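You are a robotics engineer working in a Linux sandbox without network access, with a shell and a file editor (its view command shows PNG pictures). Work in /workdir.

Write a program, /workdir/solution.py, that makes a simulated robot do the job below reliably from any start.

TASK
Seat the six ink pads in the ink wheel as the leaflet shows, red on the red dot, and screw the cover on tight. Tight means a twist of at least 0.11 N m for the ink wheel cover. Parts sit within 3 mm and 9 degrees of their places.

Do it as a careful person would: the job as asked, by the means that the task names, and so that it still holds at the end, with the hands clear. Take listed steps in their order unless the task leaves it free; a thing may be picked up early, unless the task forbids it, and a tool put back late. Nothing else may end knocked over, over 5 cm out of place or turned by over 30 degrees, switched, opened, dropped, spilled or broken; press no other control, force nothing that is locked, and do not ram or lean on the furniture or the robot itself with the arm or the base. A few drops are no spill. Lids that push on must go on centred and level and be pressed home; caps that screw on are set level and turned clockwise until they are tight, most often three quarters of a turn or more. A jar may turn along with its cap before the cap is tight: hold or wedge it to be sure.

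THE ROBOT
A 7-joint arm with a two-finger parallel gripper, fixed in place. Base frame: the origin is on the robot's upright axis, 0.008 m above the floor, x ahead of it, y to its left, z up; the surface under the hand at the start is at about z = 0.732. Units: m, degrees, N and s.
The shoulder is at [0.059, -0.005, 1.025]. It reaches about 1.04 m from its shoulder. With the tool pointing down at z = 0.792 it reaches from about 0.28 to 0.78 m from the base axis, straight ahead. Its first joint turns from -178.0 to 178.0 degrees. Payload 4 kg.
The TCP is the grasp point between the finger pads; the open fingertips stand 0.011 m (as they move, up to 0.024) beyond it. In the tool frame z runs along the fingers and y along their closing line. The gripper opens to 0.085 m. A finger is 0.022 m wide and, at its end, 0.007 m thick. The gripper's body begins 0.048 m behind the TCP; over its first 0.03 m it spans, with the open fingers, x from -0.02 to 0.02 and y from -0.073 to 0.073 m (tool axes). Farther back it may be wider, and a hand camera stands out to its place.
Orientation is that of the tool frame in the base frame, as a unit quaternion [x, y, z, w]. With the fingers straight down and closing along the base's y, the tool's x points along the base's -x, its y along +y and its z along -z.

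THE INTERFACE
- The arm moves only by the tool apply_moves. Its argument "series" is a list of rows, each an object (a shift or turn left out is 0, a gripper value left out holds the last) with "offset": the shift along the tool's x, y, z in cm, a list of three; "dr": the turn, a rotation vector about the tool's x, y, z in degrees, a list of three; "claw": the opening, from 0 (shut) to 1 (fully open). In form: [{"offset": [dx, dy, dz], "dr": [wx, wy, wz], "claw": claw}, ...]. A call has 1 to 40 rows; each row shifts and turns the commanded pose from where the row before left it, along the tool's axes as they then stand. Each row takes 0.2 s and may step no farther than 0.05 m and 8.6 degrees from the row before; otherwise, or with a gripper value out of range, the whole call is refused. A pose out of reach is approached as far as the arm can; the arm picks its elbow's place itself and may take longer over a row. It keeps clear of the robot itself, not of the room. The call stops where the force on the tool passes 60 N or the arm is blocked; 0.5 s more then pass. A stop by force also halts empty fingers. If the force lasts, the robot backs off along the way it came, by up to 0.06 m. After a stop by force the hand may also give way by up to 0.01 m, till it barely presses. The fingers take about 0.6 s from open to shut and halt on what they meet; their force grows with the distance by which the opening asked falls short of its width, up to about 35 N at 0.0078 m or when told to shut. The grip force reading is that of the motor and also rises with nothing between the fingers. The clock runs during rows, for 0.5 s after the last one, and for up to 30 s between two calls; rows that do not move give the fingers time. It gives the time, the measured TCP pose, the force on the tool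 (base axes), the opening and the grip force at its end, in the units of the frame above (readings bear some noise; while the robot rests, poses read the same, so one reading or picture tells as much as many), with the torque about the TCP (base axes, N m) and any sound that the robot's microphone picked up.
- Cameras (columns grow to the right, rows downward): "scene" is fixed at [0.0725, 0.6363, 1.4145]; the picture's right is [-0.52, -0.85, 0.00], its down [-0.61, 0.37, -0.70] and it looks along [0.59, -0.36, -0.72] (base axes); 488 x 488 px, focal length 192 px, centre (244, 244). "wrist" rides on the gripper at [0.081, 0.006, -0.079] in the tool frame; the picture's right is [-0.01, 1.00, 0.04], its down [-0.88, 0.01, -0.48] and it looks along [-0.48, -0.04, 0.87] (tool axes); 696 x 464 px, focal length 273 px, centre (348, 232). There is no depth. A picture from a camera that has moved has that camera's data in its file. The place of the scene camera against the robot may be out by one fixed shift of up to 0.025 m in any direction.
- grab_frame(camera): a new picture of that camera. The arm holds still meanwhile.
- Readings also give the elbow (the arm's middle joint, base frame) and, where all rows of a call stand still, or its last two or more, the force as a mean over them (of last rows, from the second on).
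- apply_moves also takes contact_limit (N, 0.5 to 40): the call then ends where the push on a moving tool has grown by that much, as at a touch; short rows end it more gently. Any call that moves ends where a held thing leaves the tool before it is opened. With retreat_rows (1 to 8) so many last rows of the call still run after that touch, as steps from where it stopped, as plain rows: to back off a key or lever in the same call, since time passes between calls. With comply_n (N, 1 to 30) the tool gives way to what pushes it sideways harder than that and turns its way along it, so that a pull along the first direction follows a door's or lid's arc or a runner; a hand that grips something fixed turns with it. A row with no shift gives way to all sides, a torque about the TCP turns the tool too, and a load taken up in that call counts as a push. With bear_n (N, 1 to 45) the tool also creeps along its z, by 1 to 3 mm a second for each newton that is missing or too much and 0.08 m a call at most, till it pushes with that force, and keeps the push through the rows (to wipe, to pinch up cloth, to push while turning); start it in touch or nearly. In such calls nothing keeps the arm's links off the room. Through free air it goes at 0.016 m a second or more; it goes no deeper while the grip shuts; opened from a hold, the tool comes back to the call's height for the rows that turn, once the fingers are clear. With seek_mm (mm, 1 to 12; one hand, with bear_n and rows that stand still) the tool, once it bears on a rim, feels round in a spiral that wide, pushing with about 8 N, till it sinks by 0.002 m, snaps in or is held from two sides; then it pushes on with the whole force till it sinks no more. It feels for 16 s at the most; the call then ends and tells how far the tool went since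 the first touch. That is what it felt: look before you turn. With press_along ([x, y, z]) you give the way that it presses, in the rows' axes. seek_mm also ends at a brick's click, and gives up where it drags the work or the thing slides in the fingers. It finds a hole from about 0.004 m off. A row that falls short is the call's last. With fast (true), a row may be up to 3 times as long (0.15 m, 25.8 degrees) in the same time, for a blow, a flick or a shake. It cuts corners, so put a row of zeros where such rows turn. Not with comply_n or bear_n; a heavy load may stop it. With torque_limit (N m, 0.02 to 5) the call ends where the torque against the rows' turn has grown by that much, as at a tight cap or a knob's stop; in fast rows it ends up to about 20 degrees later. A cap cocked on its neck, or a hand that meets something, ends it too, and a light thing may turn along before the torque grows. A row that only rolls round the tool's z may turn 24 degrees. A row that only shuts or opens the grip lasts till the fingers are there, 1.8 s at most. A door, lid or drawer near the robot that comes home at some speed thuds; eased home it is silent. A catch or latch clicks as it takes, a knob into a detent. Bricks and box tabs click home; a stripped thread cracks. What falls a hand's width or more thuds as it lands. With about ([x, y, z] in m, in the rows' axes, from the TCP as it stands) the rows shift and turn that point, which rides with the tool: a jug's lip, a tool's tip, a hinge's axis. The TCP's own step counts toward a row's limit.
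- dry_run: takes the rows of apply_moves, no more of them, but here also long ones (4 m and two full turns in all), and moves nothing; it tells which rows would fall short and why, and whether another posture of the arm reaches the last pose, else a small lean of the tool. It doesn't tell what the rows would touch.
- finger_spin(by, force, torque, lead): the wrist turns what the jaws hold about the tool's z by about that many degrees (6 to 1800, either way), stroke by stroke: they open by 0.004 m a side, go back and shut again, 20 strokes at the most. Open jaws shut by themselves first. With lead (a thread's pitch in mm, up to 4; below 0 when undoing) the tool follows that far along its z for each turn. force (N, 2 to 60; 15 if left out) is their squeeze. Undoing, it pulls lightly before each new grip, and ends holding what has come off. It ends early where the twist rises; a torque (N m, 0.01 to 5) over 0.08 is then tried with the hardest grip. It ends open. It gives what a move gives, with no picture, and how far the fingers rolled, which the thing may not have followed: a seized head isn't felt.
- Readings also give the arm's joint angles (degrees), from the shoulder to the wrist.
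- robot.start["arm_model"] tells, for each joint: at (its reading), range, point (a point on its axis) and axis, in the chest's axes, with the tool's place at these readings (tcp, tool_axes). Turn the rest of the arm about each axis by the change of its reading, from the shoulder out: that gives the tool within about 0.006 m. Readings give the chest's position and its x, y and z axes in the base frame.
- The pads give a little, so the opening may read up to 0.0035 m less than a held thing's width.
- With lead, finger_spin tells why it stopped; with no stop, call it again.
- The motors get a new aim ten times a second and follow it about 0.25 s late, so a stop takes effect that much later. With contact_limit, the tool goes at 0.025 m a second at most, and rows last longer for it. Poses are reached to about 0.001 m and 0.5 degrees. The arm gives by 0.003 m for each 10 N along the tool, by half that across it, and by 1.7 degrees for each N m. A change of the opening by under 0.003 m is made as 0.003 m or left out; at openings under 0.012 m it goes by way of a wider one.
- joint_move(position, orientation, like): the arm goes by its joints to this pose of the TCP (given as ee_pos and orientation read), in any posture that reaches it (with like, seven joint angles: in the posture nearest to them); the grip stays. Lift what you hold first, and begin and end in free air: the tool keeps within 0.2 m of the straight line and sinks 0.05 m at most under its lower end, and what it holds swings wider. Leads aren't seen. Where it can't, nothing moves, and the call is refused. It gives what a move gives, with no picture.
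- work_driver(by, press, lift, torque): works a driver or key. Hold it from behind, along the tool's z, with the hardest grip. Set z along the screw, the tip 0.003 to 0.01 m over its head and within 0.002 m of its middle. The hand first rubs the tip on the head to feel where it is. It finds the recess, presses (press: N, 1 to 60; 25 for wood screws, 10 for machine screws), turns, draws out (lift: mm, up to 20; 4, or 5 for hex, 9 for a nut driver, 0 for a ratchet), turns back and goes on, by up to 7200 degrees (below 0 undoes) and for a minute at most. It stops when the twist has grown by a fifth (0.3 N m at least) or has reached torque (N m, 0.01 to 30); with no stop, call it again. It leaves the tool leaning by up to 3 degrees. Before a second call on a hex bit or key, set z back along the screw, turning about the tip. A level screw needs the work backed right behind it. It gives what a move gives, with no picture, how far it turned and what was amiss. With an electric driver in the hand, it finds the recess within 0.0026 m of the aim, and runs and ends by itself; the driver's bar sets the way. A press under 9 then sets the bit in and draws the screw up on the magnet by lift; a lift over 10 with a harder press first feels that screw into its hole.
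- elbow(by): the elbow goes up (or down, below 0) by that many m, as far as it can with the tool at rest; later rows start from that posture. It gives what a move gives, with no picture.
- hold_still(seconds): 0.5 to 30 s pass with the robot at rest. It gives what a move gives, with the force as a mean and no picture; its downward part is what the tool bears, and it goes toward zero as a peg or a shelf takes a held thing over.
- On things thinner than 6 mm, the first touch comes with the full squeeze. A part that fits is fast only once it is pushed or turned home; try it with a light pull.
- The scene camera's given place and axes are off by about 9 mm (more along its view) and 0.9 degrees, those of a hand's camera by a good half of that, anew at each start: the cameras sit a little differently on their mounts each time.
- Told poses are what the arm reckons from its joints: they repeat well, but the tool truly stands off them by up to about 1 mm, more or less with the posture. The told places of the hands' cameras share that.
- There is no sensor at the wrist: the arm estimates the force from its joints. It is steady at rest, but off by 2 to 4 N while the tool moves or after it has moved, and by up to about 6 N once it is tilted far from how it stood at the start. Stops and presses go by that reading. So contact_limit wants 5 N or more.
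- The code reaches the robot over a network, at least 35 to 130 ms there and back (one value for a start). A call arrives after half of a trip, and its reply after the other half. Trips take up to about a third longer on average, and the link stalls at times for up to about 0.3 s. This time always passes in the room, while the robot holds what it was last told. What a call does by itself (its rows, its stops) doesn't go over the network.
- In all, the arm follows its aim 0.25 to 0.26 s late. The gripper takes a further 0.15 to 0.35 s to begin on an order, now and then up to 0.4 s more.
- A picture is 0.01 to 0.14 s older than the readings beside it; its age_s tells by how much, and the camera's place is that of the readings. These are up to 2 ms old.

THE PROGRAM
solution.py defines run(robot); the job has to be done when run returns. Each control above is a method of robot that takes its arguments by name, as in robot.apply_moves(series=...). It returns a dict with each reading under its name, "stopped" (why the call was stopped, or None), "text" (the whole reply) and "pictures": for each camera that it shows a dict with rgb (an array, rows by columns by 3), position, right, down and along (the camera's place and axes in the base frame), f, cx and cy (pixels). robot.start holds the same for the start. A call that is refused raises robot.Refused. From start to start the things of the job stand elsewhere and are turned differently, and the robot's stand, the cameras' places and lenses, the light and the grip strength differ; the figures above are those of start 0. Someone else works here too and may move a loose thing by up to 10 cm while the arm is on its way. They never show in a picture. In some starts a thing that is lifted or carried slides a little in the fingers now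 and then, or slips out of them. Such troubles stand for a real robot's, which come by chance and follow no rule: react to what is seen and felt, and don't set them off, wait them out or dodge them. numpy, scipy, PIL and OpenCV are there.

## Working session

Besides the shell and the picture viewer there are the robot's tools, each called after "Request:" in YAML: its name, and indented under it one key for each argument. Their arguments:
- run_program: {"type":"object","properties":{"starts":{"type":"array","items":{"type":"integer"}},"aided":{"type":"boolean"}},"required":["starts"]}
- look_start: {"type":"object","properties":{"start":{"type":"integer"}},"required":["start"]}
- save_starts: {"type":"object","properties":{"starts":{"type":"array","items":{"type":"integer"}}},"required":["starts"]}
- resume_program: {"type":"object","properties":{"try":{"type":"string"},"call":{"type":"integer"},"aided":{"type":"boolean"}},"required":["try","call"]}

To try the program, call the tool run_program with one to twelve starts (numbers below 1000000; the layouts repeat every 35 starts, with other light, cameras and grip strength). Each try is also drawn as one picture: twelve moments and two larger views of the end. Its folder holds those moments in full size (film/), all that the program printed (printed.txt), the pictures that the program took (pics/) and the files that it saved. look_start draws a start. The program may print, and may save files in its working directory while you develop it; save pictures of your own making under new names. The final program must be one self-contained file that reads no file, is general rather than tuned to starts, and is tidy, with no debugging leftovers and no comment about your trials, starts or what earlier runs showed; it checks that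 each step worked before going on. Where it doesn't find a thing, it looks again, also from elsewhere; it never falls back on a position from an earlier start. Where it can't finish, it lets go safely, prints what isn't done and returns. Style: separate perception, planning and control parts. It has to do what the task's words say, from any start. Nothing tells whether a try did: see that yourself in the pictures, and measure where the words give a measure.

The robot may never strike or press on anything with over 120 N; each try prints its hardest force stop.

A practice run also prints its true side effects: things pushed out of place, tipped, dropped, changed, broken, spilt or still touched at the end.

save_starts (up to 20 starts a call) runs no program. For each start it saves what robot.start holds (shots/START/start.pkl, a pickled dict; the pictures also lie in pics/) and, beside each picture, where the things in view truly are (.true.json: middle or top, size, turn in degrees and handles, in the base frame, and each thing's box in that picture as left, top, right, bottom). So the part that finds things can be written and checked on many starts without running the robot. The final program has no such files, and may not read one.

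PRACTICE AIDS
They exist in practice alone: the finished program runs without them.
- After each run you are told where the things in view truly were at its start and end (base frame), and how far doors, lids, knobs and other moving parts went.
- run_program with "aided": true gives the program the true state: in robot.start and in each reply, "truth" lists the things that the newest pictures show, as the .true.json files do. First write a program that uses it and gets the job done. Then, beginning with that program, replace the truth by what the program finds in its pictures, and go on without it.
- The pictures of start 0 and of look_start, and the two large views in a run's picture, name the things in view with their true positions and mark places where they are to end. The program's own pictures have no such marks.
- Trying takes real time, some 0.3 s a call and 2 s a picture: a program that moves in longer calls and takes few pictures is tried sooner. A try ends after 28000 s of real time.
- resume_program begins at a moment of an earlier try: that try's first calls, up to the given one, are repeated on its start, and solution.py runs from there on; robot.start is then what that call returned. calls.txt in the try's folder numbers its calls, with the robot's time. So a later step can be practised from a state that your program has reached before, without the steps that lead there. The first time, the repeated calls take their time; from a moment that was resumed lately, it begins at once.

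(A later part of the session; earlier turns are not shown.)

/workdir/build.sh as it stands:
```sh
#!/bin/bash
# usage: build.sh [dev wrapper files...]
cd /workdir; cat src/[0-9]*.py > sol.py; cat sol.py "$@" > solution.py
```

Request:
run_program:
  starts: [92,93,94,95,96,97,98,99,100,101,102,103]

```text
start 92: the program ran to its end; ended at 554 s after 268 calls; force stops 0; side effects: none; picture: runs/027_start92/film.png
truly, at the start (base frame, m): ink wheel base middle [0.614, 0.322, 0.779], turned -109.0 degrees; petal ink pad middle [0.617, 0.062, 0.766], turned 163.0 degrees; petal ink pad middle [0.774, 0.16, 0.759], turned -174.0 degrees; petal ink pad middle [0.441, 0.108, 0.759], turned -146.0 degrees; petal ink pad middle [0.628, 0.148, 0.766], turned 106.0 degrees; petal ink pad middle [0.409, 0.268, 0.759], turned -4.0 degrees; petal ink pad middle [0.755, 0.078, 0.766], turned 106.0 degrees; ink wheel cover middle [0.617, 0.531, 0.78], turned 61.0 degrees; project board middle [0.625, 0.331, 0.752], turned -89.0 degrees; letter o block middle [0.534, 0.009, 0.771], turned -85.0 degrees
truly, at the end (base frame, m): ink wheel base middle [0.614, 0.322, 0.779], turned -109.0 degrees; petal ink pad middle [0.663, 0.306, 0.779], turned -108.0 degrees; petal ink pad middle [0.624, 0.271, 0.779], turned -168.0 degrees; petal ink pad middle [0.575, 0.287, 0.779], turned 132.0 degrees; petal ink pad middle [0.564, 0.339, 0.779], turned 71.0 degrees; petal ink pad middle [0.603, 0.373, 0.779], turned 11.0 degrees; petal ink pad middle [0.652, 0.356, 0.779], turned -49.0 degrees; ink wheel cover middle [0.614, 0.322, 0.794], turned 159.0 degrees; project board middle [0.625, 0.331, 0.752], turned -89.0 degrees; ink wheel leaflet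 middle [0.897, 0.348, 0.877], turned -89.0 degrees; letter k block middle [0.594, 0.01, 0.771], turned -96.0 degrees; letter o block middle [0.534, 0.009, 0.771], turned -85.0 degrees; letter e block middle [0.654, 0.01, 0.771], turned -87.0 degrees; heart block middle [0.595, -0.045, 0.771], turned -92.0 degrees; letter t block middle [0.535, -0.046, 0.771], turned -80.0 degrees; letter y block middle [0.655, -0.044, 0.771], turned -83.0 degrees
Done: clockwise from the red dot sit red, orange, yellow, purple, blue, green, and the cover is tight.

start 93: the program ran to its end; ended at 555 s after 278 calls; force stops 0; side effects: none; picture: runs/027_start93/film.png
truly, at the start (base frame, m): ink wheel base middle [0.601, 0.373, 0.776], turned -84.0 degrees; petal ink pad middle [0.727, 0.183, 0.763], turned 34.0 degrees; petal ink pad middle [0.635, 0.225, 0.763], turned -160.0 degrees; petal ink pad middle [0.474, 0.321, 0.76], turned -67.0 degrees; petal ink pad middle [0.717, 0.103, 0.76], turned -105.0 degrees; petal ink pad middle [0.646, 0.147, 0.763], turned 20.0 degrees; petal ink pad middle [0.414, 0.212, 0.757], turned 66.0 degrees; ink wheel cover middle [0.602, 0.624, 0.778], turned -106.0 degrees; project board middle [0.61, 0.382, 0.75], turned -83.0 degrees; letter o block middle [0.561, 0.041, 0.768], turned -79.0 degrees; letter k block middle [0.618, 0.047, 0.768], turned -90.0 degrees; letter e block middle [0.674, 0.054, 0.768], turned -81.0 degrees; letter t block middle [0.567, -0.011, 0.768], turned -74.0 degrees
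truly, at the end (base frame, m): ink wheel base middle [0.601, 0.373, 0.776], turned -84.0 degrees; petal ink pad middle [0.654, 0.378, 0.776], turned -85.0 degrees; petal ink pad middle [0.633, 0.33, 0.776], turned -144.0 degrees; petal ink pad middle [0.58, 0.325, 0.776], turned 155.0 degrees; petal ink pad middle [0.549, 0.368, 0.776], turned 94.0 degrees; petal ink pad middle [0.57, 0.416, 0.776], turned 36.0 degrees; petal ink pad middle [0.623, 0.421, 0.776], turned -24.0 degrees; ink wheel cover middle [0.601, 0.373, 0.791], turned 144.0 degrees; project board middle [0.611, 0.382, 0.75], turned -83.0 degrees; ink wheel leaflet middle [0.883, 0.427, 0.879], turned -80.0 degrees; letter k block middle [0.618, 0.047, 0.768], turned -90.0 degrees; letter e block middle [0.674, 0.054, 0.768], turned -81.0 degrees; letter o block middle [0.561, 0.041, 0.768], turned -79.0 degrees; heart block middle [0.624, -0.004, 0.768], turned -86.0 degrees; letter y block middle [0.68, 0.003, 0.768], turned -77.0 degrees; letter t block middle [0.567, -0.011, 0.768], turned -74.0 degrees
Done: clockwise from the red dot sit red, orange, yellow, green, purple, blue, and the cover is tight.

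start 94: the program ran to its end; ended at 547 s after 267 calls; force stops 0; side effects: none; picture: runs/027_start94/film.png
truly, at the start (base frame, m): ink wheel base middle [0.706, 0.095, 0.759], turned -4.0 degrees; petal ink pad middle [0.771, -0.044, 0.747], turned 132.0 degrees; petal ink pad middle [0.726, -0.104, 0.747], turned -111.0 degrees; petal ink pad middle [0.507, 0.073, 0.74], turned 7.0 degrees; petal ink pad middle [0.669, -0.028, 0.747], turned 131.0 degrees; petal ink pad middle [0.792, 0.016, 0.747], turned 115.0 degrees; petal ink pad middle [0.505, -0.108, 0.74], turned -123.0 degrees; ink wheel cover middle [0.692, 0.36, 0.76], turned -31.0 degrees; project board middle [0.69, 0.135, 0.733], turned -83.0 degrees; letter o block middle [0.64, -0.205, 0.752], turned -79.0 degrees; letter k block middle [0.697, -0.198, 0.752], turned -90.0 degrees; letter t block middle [0.646, -0.257, 0.752], turned -74.0 degrees; letter e block middle [0.753, -0.191, 0.752], turned -81.0 degrees; heart block middle [0.703, -0.25, 0.752], turned -86.0 degrees; letter y block middle [0.76, -0.243, 0.752], turned -77.0 degrees
truly, at the end (base frame, m): ink wheel base middle [0.707, 0.095, 0.759], turned -4.0 degrees; petal ink pad middle [0.71, 0.145, 0.759], turned -4.0 degrees; petal ink pad middle [0.752, 0.117, 0.759], turned -65.0 degrees; petal ink pad middle [0.748, 0.067, 0.759], turned -124.0 degrees; petal ink pad middle [0.703, 0.046, 0.759], turned 176.0 degrees; petal ink pad middle [0.662, 0.073, 0.759], turned 116.0 degrees; petal ink pad middle [0.666, 0.123, 0.759], turned 56.0 degrees; ink wheel cover middle [0.707, 0.095, 0.773], turned -24.0 degrees; project board middle [0.69, 0.135, 0.733], turned -83.0 degrees;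 ink wheel leaflet middle [0.989, 0.093, 0.864], turned -88.0 degrees; letter k block middle [0.697, -0.198, 0.752], turned -90.0 degrees; letter e block middle [0.753, -0.191, 0.752], turned -81.0 degrees; letter o block middle [0.64, -0.205, 0.752], turned -79.0 degrees; heart block middle [0.703, -0.25, 0.752], turned -86.0 degrees; letter y block middle [0.76, -0.243, 0.752], turned -77.0 degrees; thumb nut middle [0.818, -0.222, 0.742], turned 97.0 degrees
Done: clockwise from the red dot sit red, orange, yellow, green, purple, blue, and the cover is tight.

start 95: the program ran to its end; ended at 607 s after 294 calls; force stops 0; side effects: none; picture: runs/027_start95/film.png
truly, at the start (base frame, m): ink wheel base middle [0.33, -0.551, 0.764], turned -179.0 degrees; petal ink pad middle [0.15, -0.535, 0.753], turned -16.0 degrees; petal ink pad middle [0.164, -0.673, 0.753], turned 150.0 degrees; petal ink pad middle [0.273, -0.394, 0.746], turned -111.0 degrees; petal ink pad middle [0.219, -0.568, 0.753], turned 127.0 degrees; petal ink pad middle [0.191, -0.419, 0.746], turned 113.0 degrees; petal ink pad middle [0.127, -0.709, 0.75], turned 176.0 degrees; ink wheel cover middle [0.568, -0.586, 0.766], turned 20.0 degrees; letter t block middle [-0.039, -0.491, 0.759], turned -169.0 degrees; type holder middle [-0.21, -0.544, 0.76], turned -178.0 degrees; heart block middle [-0.037, -0.547, 0.759], turned 179.0 degrees; letter o block middle [0.012, -0.489, 0.759], turned -174.0 degrees; letter k block middle [0.014, -0.545, 0.759], turned 175.0 degrees; letter y block middle [-0.035, -0.603, 0.759], turned -172.0 degrees; project board middle [-0.209, -0.586, 0.74], turned -178.0 degrees; letter e block middle [0.016, -0.601, 0.759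], turned -176.0 degrees
truly, at the end (base frame, m): ink wheel base middle [0.331, -0.552, 0.764], turned -179.0 degrees; petal ink pad middle [0.332, -0.599, 0.764], turned -178.0 degrees; petal ink pad middle [0.29, -0.577, 0.764], turned 122.0 degrees; petal ink pad middle [0.288, -0.529, 0.764], turned 62.0 degrees; petal ink pad middle [0.33, -0.504, 0.764], turned 2.0 degrees; petal ink pad middle [0.372, -0.527, 0.764], turned -58.0 degrees; petal ink pad middle [0.372, -0.574, 0.764], turned -117.0 degrees; ink wheel cover middle [0.331, -0.552, 0.778], turned 59.0 degrees; project board middle [0.346, -0.564, 0.74], turned -177.0 degrees; ink wheel leaflet middle [0.387, -0.832, 0.875], turned 178.0 degrees; letter k block middle [0.014, -0.545, 0.759], turned 175.0 degrees; letter e block middle [0.016, -0.601, 0.759], turned -176.0 degrees; letter o block middle [0.012, -0.489, 0.759], turned -174.0 degrees; heart block middle [-0.037, -0.547, 0.759], turned 179.0 degrees; letter y block middle [-0.035, -0.603, 0.759], turned -172.0 degrees; thumb nut middle [-0.019, -0.661, 0.749], turned 2.0 degrees
Done: clockwise from the red dot sit red, orange, yellow, purple, blue, green, and the cover is tight.

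start 96: the program ran to its end; ended at 586 s after 279 calls; force stops 0; side effects: none; picture: runs/027_start96/film.png
truly, at the start (base frame, m): ink wheel base middle [0.372, -0.522, 0.771], turned 176.0 degrees; petal ink pad middle [0.158, -0.567, 0.759], turned 25.0 degrees; petal ink pad middle [0.108, -0.684, 0.757], turned -150.0 degrees; petal ink pad middle [0.155, -0.37, 0.753], turned 132.0 degrees; petal ink pad middle [0.217, -0.564, 0.759], turned 127.0 degrees; petal ink pad middle [0.168, -0.669, 0.759], turned 179.0 degrees; petal ink pad middle [0.294, -0.428, 0.758], turned -37.0 degrees; ink wheel cover middle [0.614, -0.551, 0.772], turned 91.0 degrees; project board middle [0.384, -0.549, 0.747], turned -175.0 degrees
truly, at the end (base frame, m): ink wheel base middle [0.372, -0.522, 0.771], turned 175.0 degrees; petal ink pad middle [0.368, -0.571, 0.771], turned 175.0 degrees; petal ink pad middle [0.329, -0.543, 0.771], turned 116.0 degrees; petal ink pad middle [0.333, -0.496, 0.771], turned 55.0 degrees; petal ink pad middle [0.376, -0.475, 0.771], turned -6.0 degrees; petal ink pad middle [0.415, -0.502, 0.771], turned -65.0 degrees; petal ink pad middle [0.412, -0.55, 0.771], turned -125.0 degrees; ink wheel cover middle [0.372, -0.522, 0.785], turned -145.0 degrees; project board middle [0.385, -0.549, 0.747], turned -175.0 degrees; ink wheel leaflet middle [0.4, -0.836, 0.879], turned -178.0 degrees; letter k block middle [0.049, -0.547, 0.765], turned 178.0 degrees; letter o block middle [0.044, -0.491, 0.765], turned -171.0 degrees; letter e block middle [0.055, -0.604, 0.765], turned -173.0 degrees; heart block middle [-0.002, -0.552, 0.765], turned -178.0 degrees; letter t block middle [-0.008, -0.496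, 0.765], turned -166.0 degrees; letter y block middle [0.003, -0.609, 0.765], turned -169.0 degrees
Done: clockwise from the red dot sit red, orange, yellow, purple, green, blue, and the cover is tight.

start 97: the program ran to its end; ended at 536 s after 270 calls; force stops 0; side effects: none; picture: runs/027_start97/film.png
truly, at the start (base frame, m): ink wheel base middle [0.618, 0.218, 0.765], turned -95.0 degrees; petal ink pad middle [0.594, 0.03, 0.753], turned -114.0 degrees; petal ink pad middle [0.751, 0.042, 0.753], turned -108.0 degrees; petal ink pad middle [0.459, 0.064, 0.746], turned -95.0 degrees; petal ink pad middle [0.624, 0.089, 0.753], turned 136.0 degrees; petal ink pad middle [0.685, 0.049, 0.753], turned 174.0 degrees; petal ink pad middle [0.523, -0.022, 0.753], turned 139.0 degrees; ink wheel cover middle [0.672, 0.448, 0.766], turned 104.0 degrees; project board middle [0.629, 0.235, 0.74], turned -89.0 degrees
truly, at the end (base frame, m): ink wheel base middle [0.618, 0.218, 0.765], turned -96.0 degrees; petal ink pad middle [0.666, 0.214, 0.765], turned -95.0 degrees; petal ink pad middle [0.639, 0.174, 0.765], turned -156.0 degrees; petal ink pad middle [0.591, 0.178, 0.765], turned 144.0 degrees; petal ink pad middle [0.57, 0.223, 0.765], turned 85.0 degrees; petal ink pad middle [0.599, 0.262, 0.765], turned 24.0 degrees; petal ink pad middle [0.647, 0.257, 0.765], turned -36.0 degrees; ink wheel cover middle [0.618, 0.218, 0.778], turned -93.0 degrees; project board middle [0.63, 0.236, 0.74], turned -89.0 degrees; letter k block middle [0.598, -0.091, 0.759], turned -96.0 degrees; letter o block middle [0.54, -0.092, 0.759], turned -85.0 degrees; ink wheel leaflet middle [0.92, 0.164, 0.863], turned -95.0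 degrees; letter e block middle [0.656, -0.091, 0.759], turned -87.0 degrees; heart block middle [0.598, -0.145, 0.759], turned -92.0 degrees; letter t block middle [0.54, -0.145, 0.759], turned -80.0 degrees; letter y block middle [0.657, -0.144, 0.759], turned -83.0 degrees
Done: clockwise from the red dot sit red, orange, yellow, purple, green, blue, and the cover is tight.

start 98: the program ran to its end; ended at 557 s after 268 calls; force stops 0; side effects: none; picture: runs/027_start98/film.png
truly, at the start (base frame, m): ink wheel base middle [0.257, -0.552, 0.769], turned -174.0 degrees; petal ink pad middle [0.111, -0.548, 0.758], turned -88.0 degrees; petal ink pad middle [0.083, -0.688, 0.756], turned -132.0 degrees; petal ink pad middle [0.226, -0.429, 0.751], turned -61.0 degrees; petal ink pad middle [-0.002, -0.661, 0.751], turned 5.0 degrees; petal ink pad middle [0.055, -0.573, 0.758], turned 35.0 degrees; petal ink pad middle [0.004, -0.453, 0.751], turned 170.0 degrees; ink wheel cover middle [0.446, -0.585, 0.771], turned 106.0 degrees; letter o block middle [-0.062, -0.465, 0.764], turned -178.0 degrees; letter k block middle [-0.063, -0.521, 0.764], turned 171.0 degrees; letter e block middle [-0.065, -0.577, 0.764], turned -180.0 degrees; letter t block middle [-0.113, -0.464, 0.764], turned -173.0 degrees; heart block middle [-0.115, -0.52, 0.764], turned 175.0 degrees; project board middle [0.272, -0.563, 0.745], turned 178.0 degrees; letter y block middle [-0.116, -0.576, 0.764], turned -176.0 degrees; thumb nut middle [-0.104, -0.635, 0.754], turned -2.0 degrees
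truly, at the end (base frame, m): ink wheel base middle [0.257, -0.552, 0.769], turned -174.0 degrees; petal ink pad middle [0.262, -0.599, 0.769], turned -173.0 degrees; petal ink pad middle [0.219, -0.579, 0.769], turned 126.0 degrees; petal ink pad middle [0.215, -0.533, 0.769], turned 65.0 degrees; petal ink pad middle [0.252, -0.505, 0.769], turned 6.0 degrees; petal ink pad middle [0.295, -0.525, 0.769], turned -53.0 degrees; petal ink pad middle [0.299, -0.571, 0.769], turned -114.0 degrees; ink wheel cover middle [0.257, -0.552, 0.783], turned 101.0 degrees; project board middle [0.272, -0.564, 0.745], turned 178.0 degrees; ink wheel leaflet middle [0.2, -0.84, 0.884], turned -180.0 degrees; letter k block middle [-0.063, -0.521, 0.764], turned 171.0 degrees; letter e block middle [-0.065, -0.577, 0.764], turned -180.0 degrees; letter o block middle [-0.062, -0.465, 0.764], turned -178.0 degrees; heart block middle [-0.115, -0.52, 0.764], turned 175.0 degrees; thumb nut middle [-0.104, -0.635, 0.754], turned -2.0 degrees; letter y block middle [-0.116, -0.576, 0.764], turned -176.0 degrees
Done: clockwise from the red dot sit red, orange, yellow, green, purple, blue, and the cover is tight.

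start 99: the program ran to its end; ended at 547 s after 266 calls; force stops 0; side effects: none; picture: runs/027_start99/film.png
truly, at the start (base frame, m): ink wheel base middle [0.681, 0.229, 0.778], turned -84.0 degrees; petal ink pad middle [0.646, 0.003, 0.766], turned -39.0 degrees; petal ink pad middle [0.76, 0.103, 0.766], turned -85.0 degrees; petal ink pad middle [0.536, 0.098, 0.763], turned 20.0 degrees; petal ink pad middle [0.502, 0.004, 0.759], turned -117.0 degrees; petal ink pad middle [0.656, 0.094, 0.766], turned -89.0 degrees; ink wheel cover middle [0.706, 0.467, 0.779], turned 109.0 degrees; letter t block middle [0.583, -0.147, 0.771], turned -80.0 degrees; letter o block middle [0.582, -0.096, 0.771], turned -85.0 degrees; heart block middle [0.638, -0.146, 0.771], turned -92.0 degrees; letter k block middle [0.637, -0.096, 0.771], turned -96.0 degrees; type holder middle [0.631, -0.318, 0.772], turned -89.0 degrees; letter y block middle [0.694, -0.146, 0.771], turned -83.0 degrees; letter e block middle [0.693, -0.095, 0.771], turned -87.0 degrees; project board middle [0.672, -0.317, 0.753], turned -89.0 degrees
truly, at the end (base frame, m): ink wheel base middle [0.681, 0.229, 0.778], turned -84.0 degrees; petal ink pad middle [0.73, 0.234, 0.778], turned -84.0 degrees; petal ink pad middle [0.71, 0.188, 0.778], turned -145.0 degrees; petal ink pad middle [0.661, 0.184, 0.778], turned 156.0 degrees; petal ink pad middle [0.632, 0.224, 0.778], turned 96.0 degrees; petal ink pad middle [0.651, 0.269, 0.778], turned 36.0 degrees; petal ink pad middle [0.702, 0.274, 0.778], turned -24.0 degrees; ink wheel cover middle [0.681, 0.229, 0.792], turned -89.0 degrees; project board middle [0.666, 0.243, 0.753], turned -89.0 degrees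; ink wheel leaflet middle [0.931, 0.139, 0.879], turned -93.0 degrees; letter o block middle [0.582, -0.096, 0.771], turned -85.0 degrees; letter t block middle [0.583, -0.147, 0.771], turned -80.0 degrees
Done: clockwise from the red dot sit red, orange, yellow, blue, green, purple, and the cover is tight.

start 100: the program ran to its end; ended at 552 s after 299 calls; force stops 0; side effects: none; picture: runs/027_start100/film.png
truly, at the start (base frame, m): ink wheel base middle [0.587, 0.183, 0.773], turned -91.0 degrees; petal ink pad middle [0.583, 0.034, 0.762], turned 155.0 degrees; petal ink pad middle [0.479, 0.169, 0.762], turned -179.0 degrees; petal ink pad middle [0.478, -0.116, 0.762], turned 146.0 degrees; petal ink pad middle [0.724, 0.098, 0.76], turned -103.0 degrees; petal ink pad middle [0.652, 0.007, 0.762], turned -135.0 degrees; petal ink pad middle [0.729, -0.02, 0.758], turned -13.0 degrees; ink wheel cover middle [0.578, 0.368, 0.774], turned 86.0 degrees; project board middle [0.59, 0.182, 0.749], turned -90.0 degrees; letter o block middle [0.494, -0.141, 0.768], turned -86.0 degrees; letter k block middle [0.553, -0.141, 0.768], turned -97.0 degrees
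truly, at the end (base frame, m): ink wheel base middle [0.587, 0.183, 0.773], turned -90.0 degrees; petal ink pad middle [0.634, 0.182, 0.773], turned -91.0 degrees; petal ink pad middle [0.611, 0.142, 0.773], turned -151.0 degrees; petal ink pad middle [0.563, 0.142, 0.773], turned 149.0 degrees; petal ink pad middle [0.54, 0.184, 0.773], turned 90.0 degrees; petal ink pad middle [0.564, 0.225, 0.773], turned 30.0 degrees; petal ink pad middle [0.611, 0.223, 0.773], turned -30.0 degrees; ink wheel cover middle [0.587, 0.183, 0.787], turned -73.0 degrees; project board middle [0.591, 0.182, 0.749], turned -90.0 degrees; ink wheel leaflet middle [0.884, 0.128, 0.875], turned -94.0 degrees; letter k block middle [0.553, -0.141, 0.768], turned -97.0 degrees; letter o block middle [0.494, -0.141, 0.768], turned -86.0 degrees; letter e block middle [0.613, -0.142, 0.768], turned -88.0 degrees; heart block middle [0.553, -0.195, 0.768], turned -93.0 degrees; letter t block middle [0.494, -0.195, 0.768], turned -81.0 degrees; letter y block middle [0.612, -0.196, 0.768], turned -84.0 degrees
Done: clockwise from the red dot sit red, orange, yellow, purple, blue, green, and the cover is tight.

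start 101: the program ran to its end; ended at 617 s after 312 calls; force stops 0; side effects: none; picture: runs/027_start101/film.png
truly, at the start (base frame, m): ink wheel base middle [0.645, 0.207, 0.77], turned -79.0 degrees; petal ink pad middle [0.773, 0.14, 0.757], turned 94.0 degrees; petal ink pad middle [0.771, 0.061, 0.755], turned 105.0 degrees; petal ink pad middle [0.399, 0.165, 0.75], turned 80.0 degrees; petal ink pad middle [0.632, 0.007, 0.757], turned 46.0 degrees; petal ink pad middle [0.621, 0.06, 0.757], turned 78.0 degrees; petal ink pad middle [0.482, -0.006, 0.753], turned 99.0 degrees; ink wheel cover middle [0.719, 0.403, 0.771], turned -27.0 degrees; type holder middle [0.551, -0.325, 0.763], turned -96.0 degrees; project board middle [0.594, -0.329, 0.742], turned -96.0 degrees; letter t block middle [0.522, -0.141, 0.761], turned -87.0 degrees; heart block middle [0.579, -0.147, 0.761], turned -99.0 degrees; clamp frame middle [0.667, -0.337, 0.761], turned -96.0 degrees; frame rest middle [0.667, -0.337, 0.752], turned -96.0 degrees; letter y block middle [0.637, -0.153, 0.761], turned -90.0 degrees; letter o block middle [0.527, -0.088, 0.761], turned -92.0 degrees
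truly, at the end (base frame, m): ink wheel base middle [0.645, 0.207, 0.77], turned -79.0 degrees; petal ink pad middle [0.696, 0.217, 0.77], turned -79.0 degrees; petal ink pad middle [0.679, 0.167, 0.77], turned -140.0 degrees; petal ink pad middle [0.627, 0.156, 0.77], turned 160.0 degrees; petal ink pad middle [0.592, 0.197, 0.77], turned 100.0 degrees; petal ink pad middle [0.61, 0.248, 0.77], turned 41.0 degrees; petal ink pad middle [0.662, 0.258, 0.77], turned -20.0 degrees; ink wheel cover middle [0.645, 0.207, 0.785], turned -10.0 degrees; project board middle [0.654, 0.228, 0.742], turned -96.0 degrees; ink wheel leaflet middle [0.929, 0.189, 0.874], turned -94.0 degrees; letter k block middle [0.585, -0.094, 0.761], turned -103.0 degrees; letter o block middle [0.527, -0.088, 0.761], turned -92.0 degrees; letter e block middle [0.643, -0.1, 0.761], turned -94.0 degrees; heart block middle [0.579, -0.147, 0.761], turned -99.0 degrees; letter t block middle [0.522, -0.141, 0.761], turned -87.0 degrees; letter y block middle [0.637, -0.153, 0.761], turned -90.0 degrees
Trying again to seat the red pad: the wheel was not seen in its place.
Done: clockwise from the red dot sit red, orange, yellow, purple, green, blue, and the cover is tight.

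start 102: the program ran to its end; ended at 546 s after 283 calls; force stops 0; side effects: none; picture: runs/027_start102/film.png
truly, at the start (base frame, m): ink wheel base middle [0.584, 0.397, 0.771], turned -98.0 degrees; petal ink pad middle [0.592, 0.199, 0.759], turned -40.0 degrees; petal ink pad middle [0.731, 0.24, 0.756], turned -59.0 degrees; petal ink pad middle [0.432, 0.06, 0.752], turned -100.0 degrees; petal ink pad middle [0.392, 0.205, 0.752], turned 102.0 degrees; petal ink pad middle [0.717, 0.164, 0.759], turned 116.0 degrees; petal ink pad middle [0.698, 0.33, 0.759], turned -22.0 degrees; ink wheel cover middle [0.598, 0.613, 0.772], turned 114.0 degrees
truly, at the end (base frame, m): ink wheel base middle [0.584, 0.397, 0.771], turned -98.0 degrees; petal ink pad middle [0.632, 0.391, 0.771], turned -97.0 degrees; petal ink pad middle [0.603, 0.352, 0.771], turned -158.0 degrees; petal ink pad middle [0.555, 0.359, 0.771], turned 142.0 degrees; petal ink pad middle [0.536, 0.404, 0.771], turned 83.0 degrees; petal ink pad middle [0.566, 0.442, 0.771], turned 22.0 degrees; petal ink pad middle [0.614, 0.436, 0.771], turned -38.0 degrees; ink wheel cover middle [0.584, 0.397, 0.785], turned 21.0 degrees; project board middle [0.59, 0.392, 0.746], turned -88.0 degrees; ink wheel leaflet middle [0.866, 0.407, 0.868], turned -90.0 degrees; letter k block middle [0.571, 0.048, 0.765], turned -95.0 degrees; letter o block middle [0.514, 0.046, 0.765], turned -84.0 degrees; letter e block middle [0.628, 0.051, 0.765], turned -86.0 degrees; heart block middle [0.573, -0.003, 0.765], turned -91.0 degrees; letter t block middle [0.517, -0.006, 0.765], turned -79.0 degrees; letter y block middle [0.63, -0.001, 0.765], turned -82.0 degrees
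Done: clockwise from the red dot sit red, orange, yellow, blue, green, purple, and the cover is tight.

start 103: the program ran to its end; ended at 549 s after 269 calls; force stops 0; side effects: none; picture: runs/027_start103/film.png
truly, at the start (base frame, m): ink wheel base middle [0.589, 0.192, 0.772], turned -105.0 degrees; petal ink pad middle [0.589, 0.053, 0.761], turned 112.0 degrees; petal ink pad middle [0.784, -0.056, 0.754], turned 29.0 degrees; petal ink pad middle [0.476, 0.039, 0.761], turned 101.0 degrees; petal ink pad middle [0.45, 0.132, 0.758], turned 54.0 degrees; petal ink pad middle [0.732, 0.076, 0.758], turned -2.0 degrees; petal ink pad middle [0.587, -0.033, 0.761], turned -102.0 degrees; ink wheel cover middle [0.563, 0.385, 0.773], turned 110.0 degrees; letter t block middle [0.511, -0.164, 0.767], turned -78.0 degrees; heart block middle [0.571, -0.161, 0.767], turned -90.0 degrees; type holder middle [0.571, -0.344, 0.769], turned -87.0 degrees; letter o block middle [0.508, -0.11, 0.767], turned -83.0 degrees; letter k block middle [0.568, -0.107, 0.767], turned -94.0 degrees; letter y block middle [0.63, -0.158, 0.767], turned -81.0 degrees; project board middle [0.615, -0.342, 0.748], turned -87.0 degrees; letter e block middle [0.627, -0.104, 0.767], turned -85.0 degrees
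truly, at the end (base frame, m): ink wheel base middle [0.589, 0.192, 0.772], turned -105.0 degrees; petal ink pad middle [0.634, 0.18, 0.772], turned -105.0 degrees; petal ink pad middle [0.601, 0.147, 0.772], turned -164.0 degrees; petal ink pad middle [0.557, 0.16, 0.772], turned 135.0 degrees; petal ink pad middle [0.545, 0.204, 0.772], turned 74.0 degrees; petal ink pad middle [0.578, 0.237, 0.772], turned 15.0 degrees; petal ink pad middle [0.622, 0.224, 0.772], turned -46.0 degrees; ink wheel cover middle [0.589, 0.192, 0.785], turned 172.0 degrees; project board middle [0.585, 0.217, 0.748], turned -87.0 degrees; ink wheel leaflet middle [0.879, 0.195, 0.872], turned -87.0 degrees; letter k block middle [0.568, -0.107, 0.767], turned -94.0 degrees; letter e block middle [0.627, -0.104, 0.767], turned -85.0 degrees; letter o block middle [0.508, -0.11, 0.767], turned -83.0 degrees; heart block middle [0.571, -0.161, 0.767], turned -90.0 degrees; letter y block middle [0.63, -0.158, 0.767], turned -81.0 degrees; letter t block middle [0.511, -0.164, 0.767], turned -78.0 degrees
Done: clockwise from the red dot sit red, orange, yellow, blue, green, purple, and the cover is tight.
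```

```bash
cd /workdir && ./build.sh && python -c "import solution; print('ok')" && wc -l solution.py && diff solution.py versions/v027.py && echo same
```

```text
ok
2083 solution.py
same
```

```bash
cd /workdir && sed -n 1,520p solution.py
```

```text
"""Seat six ink pads in the ink wheel as its leaflet shows, then screw the cover on.

The file has five parts: geometry, perception, planning, control and the job itself.
Lengths are in metres and angles in degrees. The parts' sizes are given at nominal
scale; their true scale is measured on the wheel.
"""
import itertools
from collections import Counter
from contextlib import suppress
from dataclasses import dataclass, field, replace
from functools import cached_property, lru_cache

import cv2
import numpy as np
from scipy import ndimage
from scipy.optimize import least_squares, linear_sum_assignment
from scipy.spatial import ConvexHull
from scipy.spatial.transform import Rotation

# =====================================================================================
# Geometry
# =====================================================================================

UP = np.array([0.0, 0.0, 1.0])
TABLE_HINT = 0.732          # rough height of the table, only to begin the search

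WHEEL_RADIUS = 0.086
PLATE_HEIGHT = 0.0118
POCKET_DISTANCE = 0.0555    # from the stud to the middle of a pocket's round end
POCKET_WALL = 0.006
DOT_RADIUS = 0.0087
STUD_HEIGHT = 0.032         # above the plate

MAT_HEIGHT = 0.0065
CLUTTER_HEIGHT = 0.032      # of the other kit's tallest parts
STAND_SLOPE = 1.75          # rise of a leaflet for each unit that it leans back

PAD_RADIUS = 0.015
PAD_WIDTH = 0.0291         # across two parallel faces
PAD_TIP = 0.026
PAD_BODY = 0.0158
PAD_HEIGHT = 0.020
PAD_MIDDLE = np.array([-0.002, 0.0, 0.010])
TUMBLED = 50.0              # a pad that tilts more lies on its side or its top

COVER_HEIGHT = 0.027
KNOB_RADIUS = 0.0148
KNOB_WIDTH = 0.0286
KNOB_FOOT = 0.032
KNOB_TOP = 0.0466
KNOB_MIDDLE = np.array([0.0, 0.0, 0.039])
THREAD_PITCH = 0.00125
THREAD_DEPTH = 0.0037
TIGHT_TWIST = 0.11          # N m

MAX_OPENING = 0.085
CAMERA_IN_TOOL = (0.081, 0.006, -0.079)


def wrap(angle):
    return (angle + 180.0) % 360.0 - 180.0


def bearing(vector):
    return float(np.degrees(np.arctan2(vector[1], vector[0])))


def direction(angle):
    """Level unit vector(s) with this bearing."""
    a = np.radians(angle)
    return np.stack([np.cos(a), np.sin(a), np.zeros_like(a)], axis=-1)


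def circle(radius, count):
    return radius * direction(np.arange(count) * 360.0 / count)


def unit(vector):
    return vector / np.maximum(np.linalg.norm(vector, axis=-1, keepdims=True), 1e-12)


def level_distance(a, b):
    return np.linalg.norm(np.asarray(a)[..., :2] - np.asarray(b)[..., :2], axis=-1)


def at_height(point, z):
    return np.array([point[0], point[1], z])


def rotation(vector):
    """Rotation matrix of a rotation vector in degrees."""
    return cv2.Rodrigues(np.radians(np.asarray(vector, float)))[0]


def rotation_vector(matrix):
    return Rotation.from_matrix(matrix).as_rotvec(degrees=True)


def angle_between(a, b):
    return float(np.degrees(np.arctan2(np.linalg.norm(np.cross(a, b)), np.dot(a, b))))


def swing(a, b):
    """Rotation vector of the shortest turn from a to b."""
    return unit(np.cross(a, b)) * angle_between(a, b)


class Pose:
    """A rigid frame: axes in the columns of R, origin at p."""

    def __init__(self, p=(0.0, 0.0, 0.0), R=None):
        self.p = np.array(p, float)
        self.R = np.eye(3) if R is None else np.array(R, float)

    def __matmul__(self, other):
        return Pose(self.p + self.R @ other.p, self.R @ other.R)

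    def inverse(self):
        return Pose(-self.R.T @ self.p, self.R.T)

    def apply(self, points):
        return np.asarray(points) @ self.R.T + self.p

    def local(self, points):
        return (np.asarray(points) - self.p) @ self.R

    def shifted(self, offset):
        return Pose(self.p + offset, self.R)

    def at_height(self, z):
        return Pose(at_height(self.p, z), self.R)

    def nudged(self, step):
        """Moved along its own axes by step[:3] millimetres and step[3:] degrees."""
        return self @ Pose(np.asarray(step[:3]) / 1000.0, rotation(step[3:6]))

    @property
    def yaw(self):
        return bearing(self.R[:, 0])

    @property
    def tilt(self):
        return angle_between(self.R[:, 2], UP)


def upright(point, yaw):
    return Pose(point, rotation(UP * yaw))


def turn_about(point, vector):
    """The move that turns things about a point by a rotation vector."""
    turn = rotation(vector)
    return Pose(point - turn @ point, turn)


def prism(outline, levels):
    """Corners of a convex solid: the outline at each (shrink, height) level."""
    return np.vstack([outline * shrink + UP * z for shrink, z in levels])


def pad_outline():
    """A pad's frame has its origin under the round end's middle, the tip toward -x."""
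    return np.vstack([PAD_RADIUS * direction(np.arange(-120.0, 121.0, 30.0)), [-PAD_TIP, 0.0, 0.0]])


def pad_solid(scale):
    return scale * prism(pad_outline(), [(1.0, 0.0012), (1.005, PAD_BODY), (0.88, PAD_HEIGHT - 0.0012)])


def pad_flip(scale):
    """The turn, in a pad's frame, that swaps its inked top and its bottom."""
    return turn_about(scale * PAD_MIDDLE, (180.0, 0.0, 0.0))


def pad_lean(side, angle):
    """The turn that leans a pad toward the side with this bearing in its own frame."""
    return Pose(R=rotation(angle * direction(side + 90.0)))


def knob_solid(scale):
    """The cover's frame has its origin in the middle of its lower rim."""
    outline = circle(KNOB_RADIUS, 12)
    return scale * prism(outline, [(1.0, KNOB_FOOT), (1.0, KNOB_TOP - 0.0012), (0.92, KNOB_TOP)])


def tip_reach(opening):
    """How far the fingertips stand beyond the TCP at this opening."""
    return float(np.sqrt(0.057 ** 2 - (opening / 2 - 0.005) ** 2)) - 0.033


def box(xs, ys, zs):
    return np.array(list(itertools.product(xs, ys, zs)))


def finger_solids(opening):
    """Convex solids, in the tool's frame, that enclose both fingers."""
    half, tip = opening / 2, tip_reach(opening)
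    finger = [
        box((-0.011, 0.011), (half, half + 0.0075), (tip - 0.038, tip)),
        np.vstack([box((-0.008, 0.008), (half + 0.007, half + 0.013), (tip - 0.006,)),
                   box((-0.008, 0.008), (half + 0.007, half + 0.016), (tip - 0.038,))]),
        np.vstack([box((-0.0135, 0.0135), (half, half + 0.020), (tip - 0.038,)),
                   box((-0.020, 0.020), (0.0, half + 0.045), (tip - 0.075,))])]
    return finger + [solid * (1, -1, 1) for solid in finger]


def body_solids():
    """Convex solids, in the tool's frame, that enclose the gripper's body, its camera and the wrist."""
    return [box((-0.02, 0.02), (-0.073, 0.073), (-0.09, -0.048)),
            box((-0.04, 0.112), (-0.047, 0.047), (-0.17, -0.06)),
            box((-0.08, 0.0), (-0.047, 0.047), (-0.2, -0.12)),
            prism(circle(0.05, 8), [(1.0, -0.1), (1.0, -0.36)])]


def lowest(pose, solids):
    return pose.apply(np.vstack(solids))[:, 2].min()


@dataclass(frozen=True)
class Wheel:
    """The wheel: the middle of its plate's top, the red dot's bearing and the kit's scale."""
    centre: np.ndarray
    yaw: float
    scale: float

    @property
    def frame(self):
        return upright(self.centre, self.yaw)

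    @property
    def radius(self):
        return WHEEL_RADIUS * self.scale

    @property
    def mat_z(self):
        return self.centre[2] - PLATE_HEIGHT * self.scale

    @property
    def table_z(self):
        return self.mat_z - MAT_HEIGHT

    @property
    def levels(self):
        """The heights at which a thing can lie flat."""
        return self.table_z, self.mat_z, self.centre[2]

    def seat(self, slot):
        """A seated pad's pose; slots count clockwise from the red dot."""
        yaw = self.yaw - 60.0 * slot
        return upright(self.centre + POCKET_DISTANCE * self.scale * direction(yaw), yaw)


# =====================================================================================
# Perception
# =====================================================================================

@dataclass(frozen=True)
class Posture:
    """What the arm tells of itself: the tool's pose, the fingers' opening and each joint as (point, axis)."""
    tool: Pose
    opening: float
    joints: list


@dataclass(frozen=True)
class Calibration:
    """The errors of the hand camera's mount (mm and degrees, in its own axes), its colours and the joints' readings."""
    mount_error: tuple = (0.0,) * 6
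    gains: tuple = (1.0,) * 3
    joint_errors: tuple = (0.0,) * 7

    def arm_error(self, posture):
        """The small move from where the arm tells that its hand is to where it truly is."""
        move = Pose()
        for (point, axis), error in zip(posture.joints, self.joint_errors):
            move = move @ turn_about(point, axis * error)
        return move

    def tool(self, posture):
        return self.arm_error(posture) @ posture.tool

    def camera(self, view):
        return self.arm_error(view.posture) @ view.told.nudged(self.mount_error)


class View:
    """One picture, with its camera's pose and, for the hand's camera, the arm's posture."""

    def __init__(self, picture, posture=None, calibration=Calibration()):
        axes = np.column_stack([picture["right"], picture["down"], picture["along"]])
        self.camera = self.told = Pose(picture["position"], Rotation.from_matrix(axes).as_matrix())
        self.raw = np.asarray(picture["rgb"], np.uint8)
        self.rgb = np.float32(self.raw)
        self.f = picture["f"]
        self.middle = np.array([picture["cx"], picture["cy"]]) - 0.5
        self.posture, self.tool = posture, None
        self.free = np.ones(self.raw.shape[:2], np.uint8)
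        if posture:
            self.correct(calibration)
            fingers = self.silhouette(finger_solids(posture.opening), self.tool)
            self.free -= cv2.dilate(fingers, np.ones((5, 5), np.uint8))

    def correct(self, calibration):
        """Set the true colours and the true poses of camera and tool."""
        self.rgb = np.minimum(self.raw * np.float32(calibration.gains), np.float32(255.0))
        self.camera, self.tool = calibration.camera(self), calibration.tool(self.posture)

    def project(self, points, camera=None):
        local = (camera or self.camera).local(points)
        return self.f * local[..., :2] / np.maximum(local[..., 2:], 1e-3) + self.middle

    def on_plane(self, pixels, z, camera=None):
        """Where the rays through these pixels meet the level plane at z."""
        camera = camera or self.camera
        flat = (np.asarray(pixels, float) - self.middle) / self.f
        rays = np.concatenate([flat, np.ones_like(flat[..., :1])], axis=-1) @ camera.R.T
        return camera.p + rays * (z - camera.p[2]) / np.minimum(rays[..., 2:], -1e-3)

    def sample(self, pixels, image=None):
        """Values at a 2-D array of pixel places; zero outside the picture."""
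        pixels = np.clip(pixels, -1e4, 1e4).astype(np.float32)
        return cv2.remap(self.rgb if image is None else image, pixels[..., 0], pixels[..., 1],
                         cv2.INTER_LINEAR)

    def shows(self, pixels):
        """Which pixels lie within the picture and clear of the fingers."""
        rows, columns = self.free.shape
        x, y = np.moveaxis(np.rint(np.clip(pixels, -1, 1e4)).astype(int), -1, 0)
        within = (x >= 1) & (x < columns - 1) & (y >= 1) & (y < rows - 1)
        return within & (self.free[y.clip(0, rows - 1), x.clip(0, columns - 1)] > 0)

    def detail(self, points):
        """How well the ground is seen at these points: better from near and from above."""
        sight = self.camera.p - points
        return sight[..., 2] ** 2 / (sight ** 2).sum(axis=-1) ** 2

    def silhouette(self, solids, pose):
        mask = np.zeros(self.rgb.shape[:2], np.uint8)
        for solid in solids:
            corners = np.clip(self.project(pose.apply(solid)), -2e3, 2e3)
            cv2.fillConvexPoly(mask, cv2.convexHull(np.rint(corners * 16).astype(np.int32)), 1,
                               shift=4)
        return mask


class Chart:
    """A square, level grid onto which views are redrawn as if seen from straight above."""

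    def __init__(self, centre, half, step):
        self.step = step
        self.size = int(round(2 * half / step)) + 1
        self.corner = np.asarray(centre) - (half, half, 0.0)
        self.points = self.point(np.dstack(np.meshgrid(*[np.arange(self.size)] * 2)))

    def point(self, cells):
        cells = np.asarray(cells, float)
        return self.corner + self.step * np.concatenate([cells, 0 * cells[..., :1]], axis=-1)

    def cell(self, points):
        cells = np.rint((np.asarray(points)[..., :2] - self.corner[:2]) / self.step)
        return cells.astype(int).clip(0, self.size - 1)

    def read(self, image, points):
        cells = self.cell(points)
        return image[cells[..., 1], cells[..., 0]]

    def draw(self, view):
        """The view's colours on the grid, and which cells it shows."""
        pixels = view.project(self.points)
        return view.sample(pixels), view.shows(pixels)

    def disc(self, radius):
        size = 2 * int(round(radius / self.step)) + 1
        return cv2.getStructuringElement(cv2.MORPH_ELLIPSE, (size, size))


def peaks(score, spacing, least, count):
    """The highest local maxima of an image as (value, (column, row)), best first."""
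    score, found = score.astype(np.float32), []
    while len(found) < count:
        _, best, _, cell = cv2.minMaxLoc(score)
        if best < least:
            break
        found.append((best, cell))
        cv2.circle(score, cell, int(spacing), float(least) - 1.0, -1)
    return found


# ---- colours ------------------------------------------------------------------------

# Each ink's hue and saturation, and the share of a shift of all colours that its hue follows.
INKS = {"red": (0, 0.55, 1.0), "orange": (19, 0.55, 0.8), "yellow": (50, 0.6, 0.5),
        "green": (135, 0.3, 0.8), "blue": (226, 0.48, 0.4), "purple": (261, 0.35, 0.4)}
BOARD_HUE = 210.0


def tint(rgb):
    """Colours as complex numbers whose angle is the hue and whose size is the saturation."""
    primaries = np.exp(2j * np.pi * np.arange(3) / 3).astype(np.complex64)
    return rgb @ primaries / (rgb.max(axis=-1) + 8.0)


def inkiness(rgb, colour):
    """From 0 to 1, how much each colour has this tint."""
    turned = tint(rgb) / colour
    return np.float32(np.clip(turned.real - 1.5 * abs(turned.imag), 0.0, 1.0))


def darkness(rgb):
    return -np.log(rgb.max(axis=-1) + 5.0)


def ink_tints(shift=0.0):
    hues, saturations, shares = np.transpose(list(INKS.values()))
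    return saturations * np.exp(1j * np.radians(hues + shares * shift))


def hue_misses(tints, shift=0.0):
    """Degrees by which each tint (columns) misses each ink's hue (rows)."""
    return abs(np.angle(tints / ink_tints(shift)[:, None], deg=True))


# ---- the wheel ----------------------------------------------------------------------

def spot_wheel(view, z):
    """Places, best first with their scores, where a view shows a pale disc on dark ground."""
    chart = Chart((0.0, 0.0, z), 1.0, 0.005)
    rgb, shown = chart.draw(view)
    shown = shown.astype(np.float32)
    paleness = np.log(rgb.min(axis=2) + 10.0) * shown
    offsets = Chart((0.0, 0.0, 0.0), 0.13, chart.step).points
    radius = np.linalg.norm(offsets, axis=2)
    sector = np.floor(np.arctan2(offsets[..., 1], offsets[..., 0]) / np.pi * 4) % 8

    def mean_over(cells):
        kernel = cells.astype(np.float32) / cells.sum()
        share = cv2.filter2D(shown, -1, kernel)
        return np.where(share > 0.4, cv2.filter2D(paleness, -1, kernel) / (share + 1e-6), np.nan)

    contrasts = [mean_over((sector == k) & (radius > 0.03) & (radius < 0.078))
                 - mean_over((sector == k) & (radius > 0.095) & (radius < 0.118))
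                 for k in range(8)]
    score = np.sort(np.nan_to_num(contrasts), axis=0)[:6].mean(axis=0)
    distance = np.linalg.norm(chart.points[..., :2], axis=2)
    score[(distance < 0.3) | (distance > 0.9)] = 0.0
    return [(value, chart.point(cell)) for value, cell in peaks(score, 30, 0.25, 2)]


def fit_circle(points, radius=None):
    """Middle and radius of the level circle through most of the points, and their misses."""
    xy = points[:, :2]
    best, rng = None, np.random.default_rng(0)
    for _ in range(60):
        three = xy[rng.choice(len(xy), 3, replace=False)]
        terms = np.linalg.lstsq(np.c_[2 * three, np.ones(3)], (three ** 2).sum(axis=1), rcond=None)[0]
        distances = np.linalg.norm(xy - terms[:2], axis=1)
        size = radius or np.linalg.norm(three[0] - terms[:2])
        cost = np.minimum(abs(distances - size), 0.002).sum()
        if best is None or cost < best[0]:
            best = cost, np.r_[terms[:2], size]

    def misses(x):
        return np.linalg.norm(xy - x[:2], axis=1) - (radius or x[2])

    x = least_squares(misses, best[1], loss="cauchy", f_scale=0.0004, x_scale=0.001).x
    return at_height(x, points[0, 2]), radius or x[2], misses(x)


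def trace_rim(view, centre, radius, search):
    """Pixels, with their outward normals, where the plate's pale top ends against the ground."""
    spokes = direction(np.arange(0.0, 360.0, 2.0))
    spokes = spokes[spokes @ (view.camera.p - centre) < radius]
    guess = view.project(centre + radius * spokes)
    outward = view.project(centre + (radius + 0.001) * spokes) - guess
    pixels_per_metre = 1000.0 * np.linalg.norm(outward, axis=1)
    outward = unit(outward)
    span = np.maximum(search * pixels_per_metre, 2.5)
    steps = np.arange(-span.max() - 5.0, span.max() + 5.0, 0.5)
    lines = guess[:, None] + steps[:, None] * outward[:, None]
    paleness = view.sample(lines).min(axis=2)
    shown = ndimage.minimum_filter1d(view.shows(lines), 19, axis=1)
    fall = ndimage.correlate1d(np.log(paleness + 10.0), np.r_[[1 / 8] * 8, 0.0, [-1 / 8] * 8], axis=1)
    fall = fall * shown * (abs(steps) <= span[:, None])
    rough = steps[fall.argmax(axis=1)]
    slope = np.maximum(-np.gradient(paleness, axis=1), 0.0) ** 2 * (abs(steps - rough[:, None]) <= 2.5)
    exact = slope @ steps / (slope.sum(axis=1) + 1e-9)
    good = fall.max(axis=1) > max(0.15, 0.4 * np.percentile(fall.max(axis=1), 80))
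    return (guess + exact[:, None] * outward)[good], outward[good]


@dataclass
class Rim:
    """The wheel's outline in one view, as a circle on an assumed plane and as pixels."""
    centre: np.ndarray
    radius: float
    pixels: np.ndarray
    outward: np.ndarray


def find_rim(view, centre, radius, search):
    for span in (search, 0.002):
        pixels, outward = trace_rim(view, centre, radius, span)
        if len(pixels) < 40:
            return None
        centre, radius, misses = fit_circle(view.on_plane(pixels, centre[2]))
        if not 0.7 < radius / WHEEL_RADIUS < 1.4:
            return None
    good = abs(misses) < 0.0015
    return Rim(centre, radius, pixels[good], outward[good]) if good.sum() >= 40 else None


def find_dot(view, rim):
    """The red dot's middle on the rim's plane; None unless the view shows all of it."""
    scale = rim.radius / WHEEL_RADIUS
    chart = Chart(rim.centre, rim.radius, 0.0005)
    rgb, shown = chart.draw(view)
    band = abs(level_distance(chart.points, rim.centre) - POCKET_DISTANCE * scale) < 0.016
    redness = (rgb[..., 0] - rgb[..., 1]) / (rgb[..., 0] + 10.0)
    count, _, stats, middles = cv2.connectedComponentsWithStats(np.uint8((redness > 0.35) & band & shown))
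    area = np.pi * (DOT_RADIUS * scale / chart.step) ** 2
```

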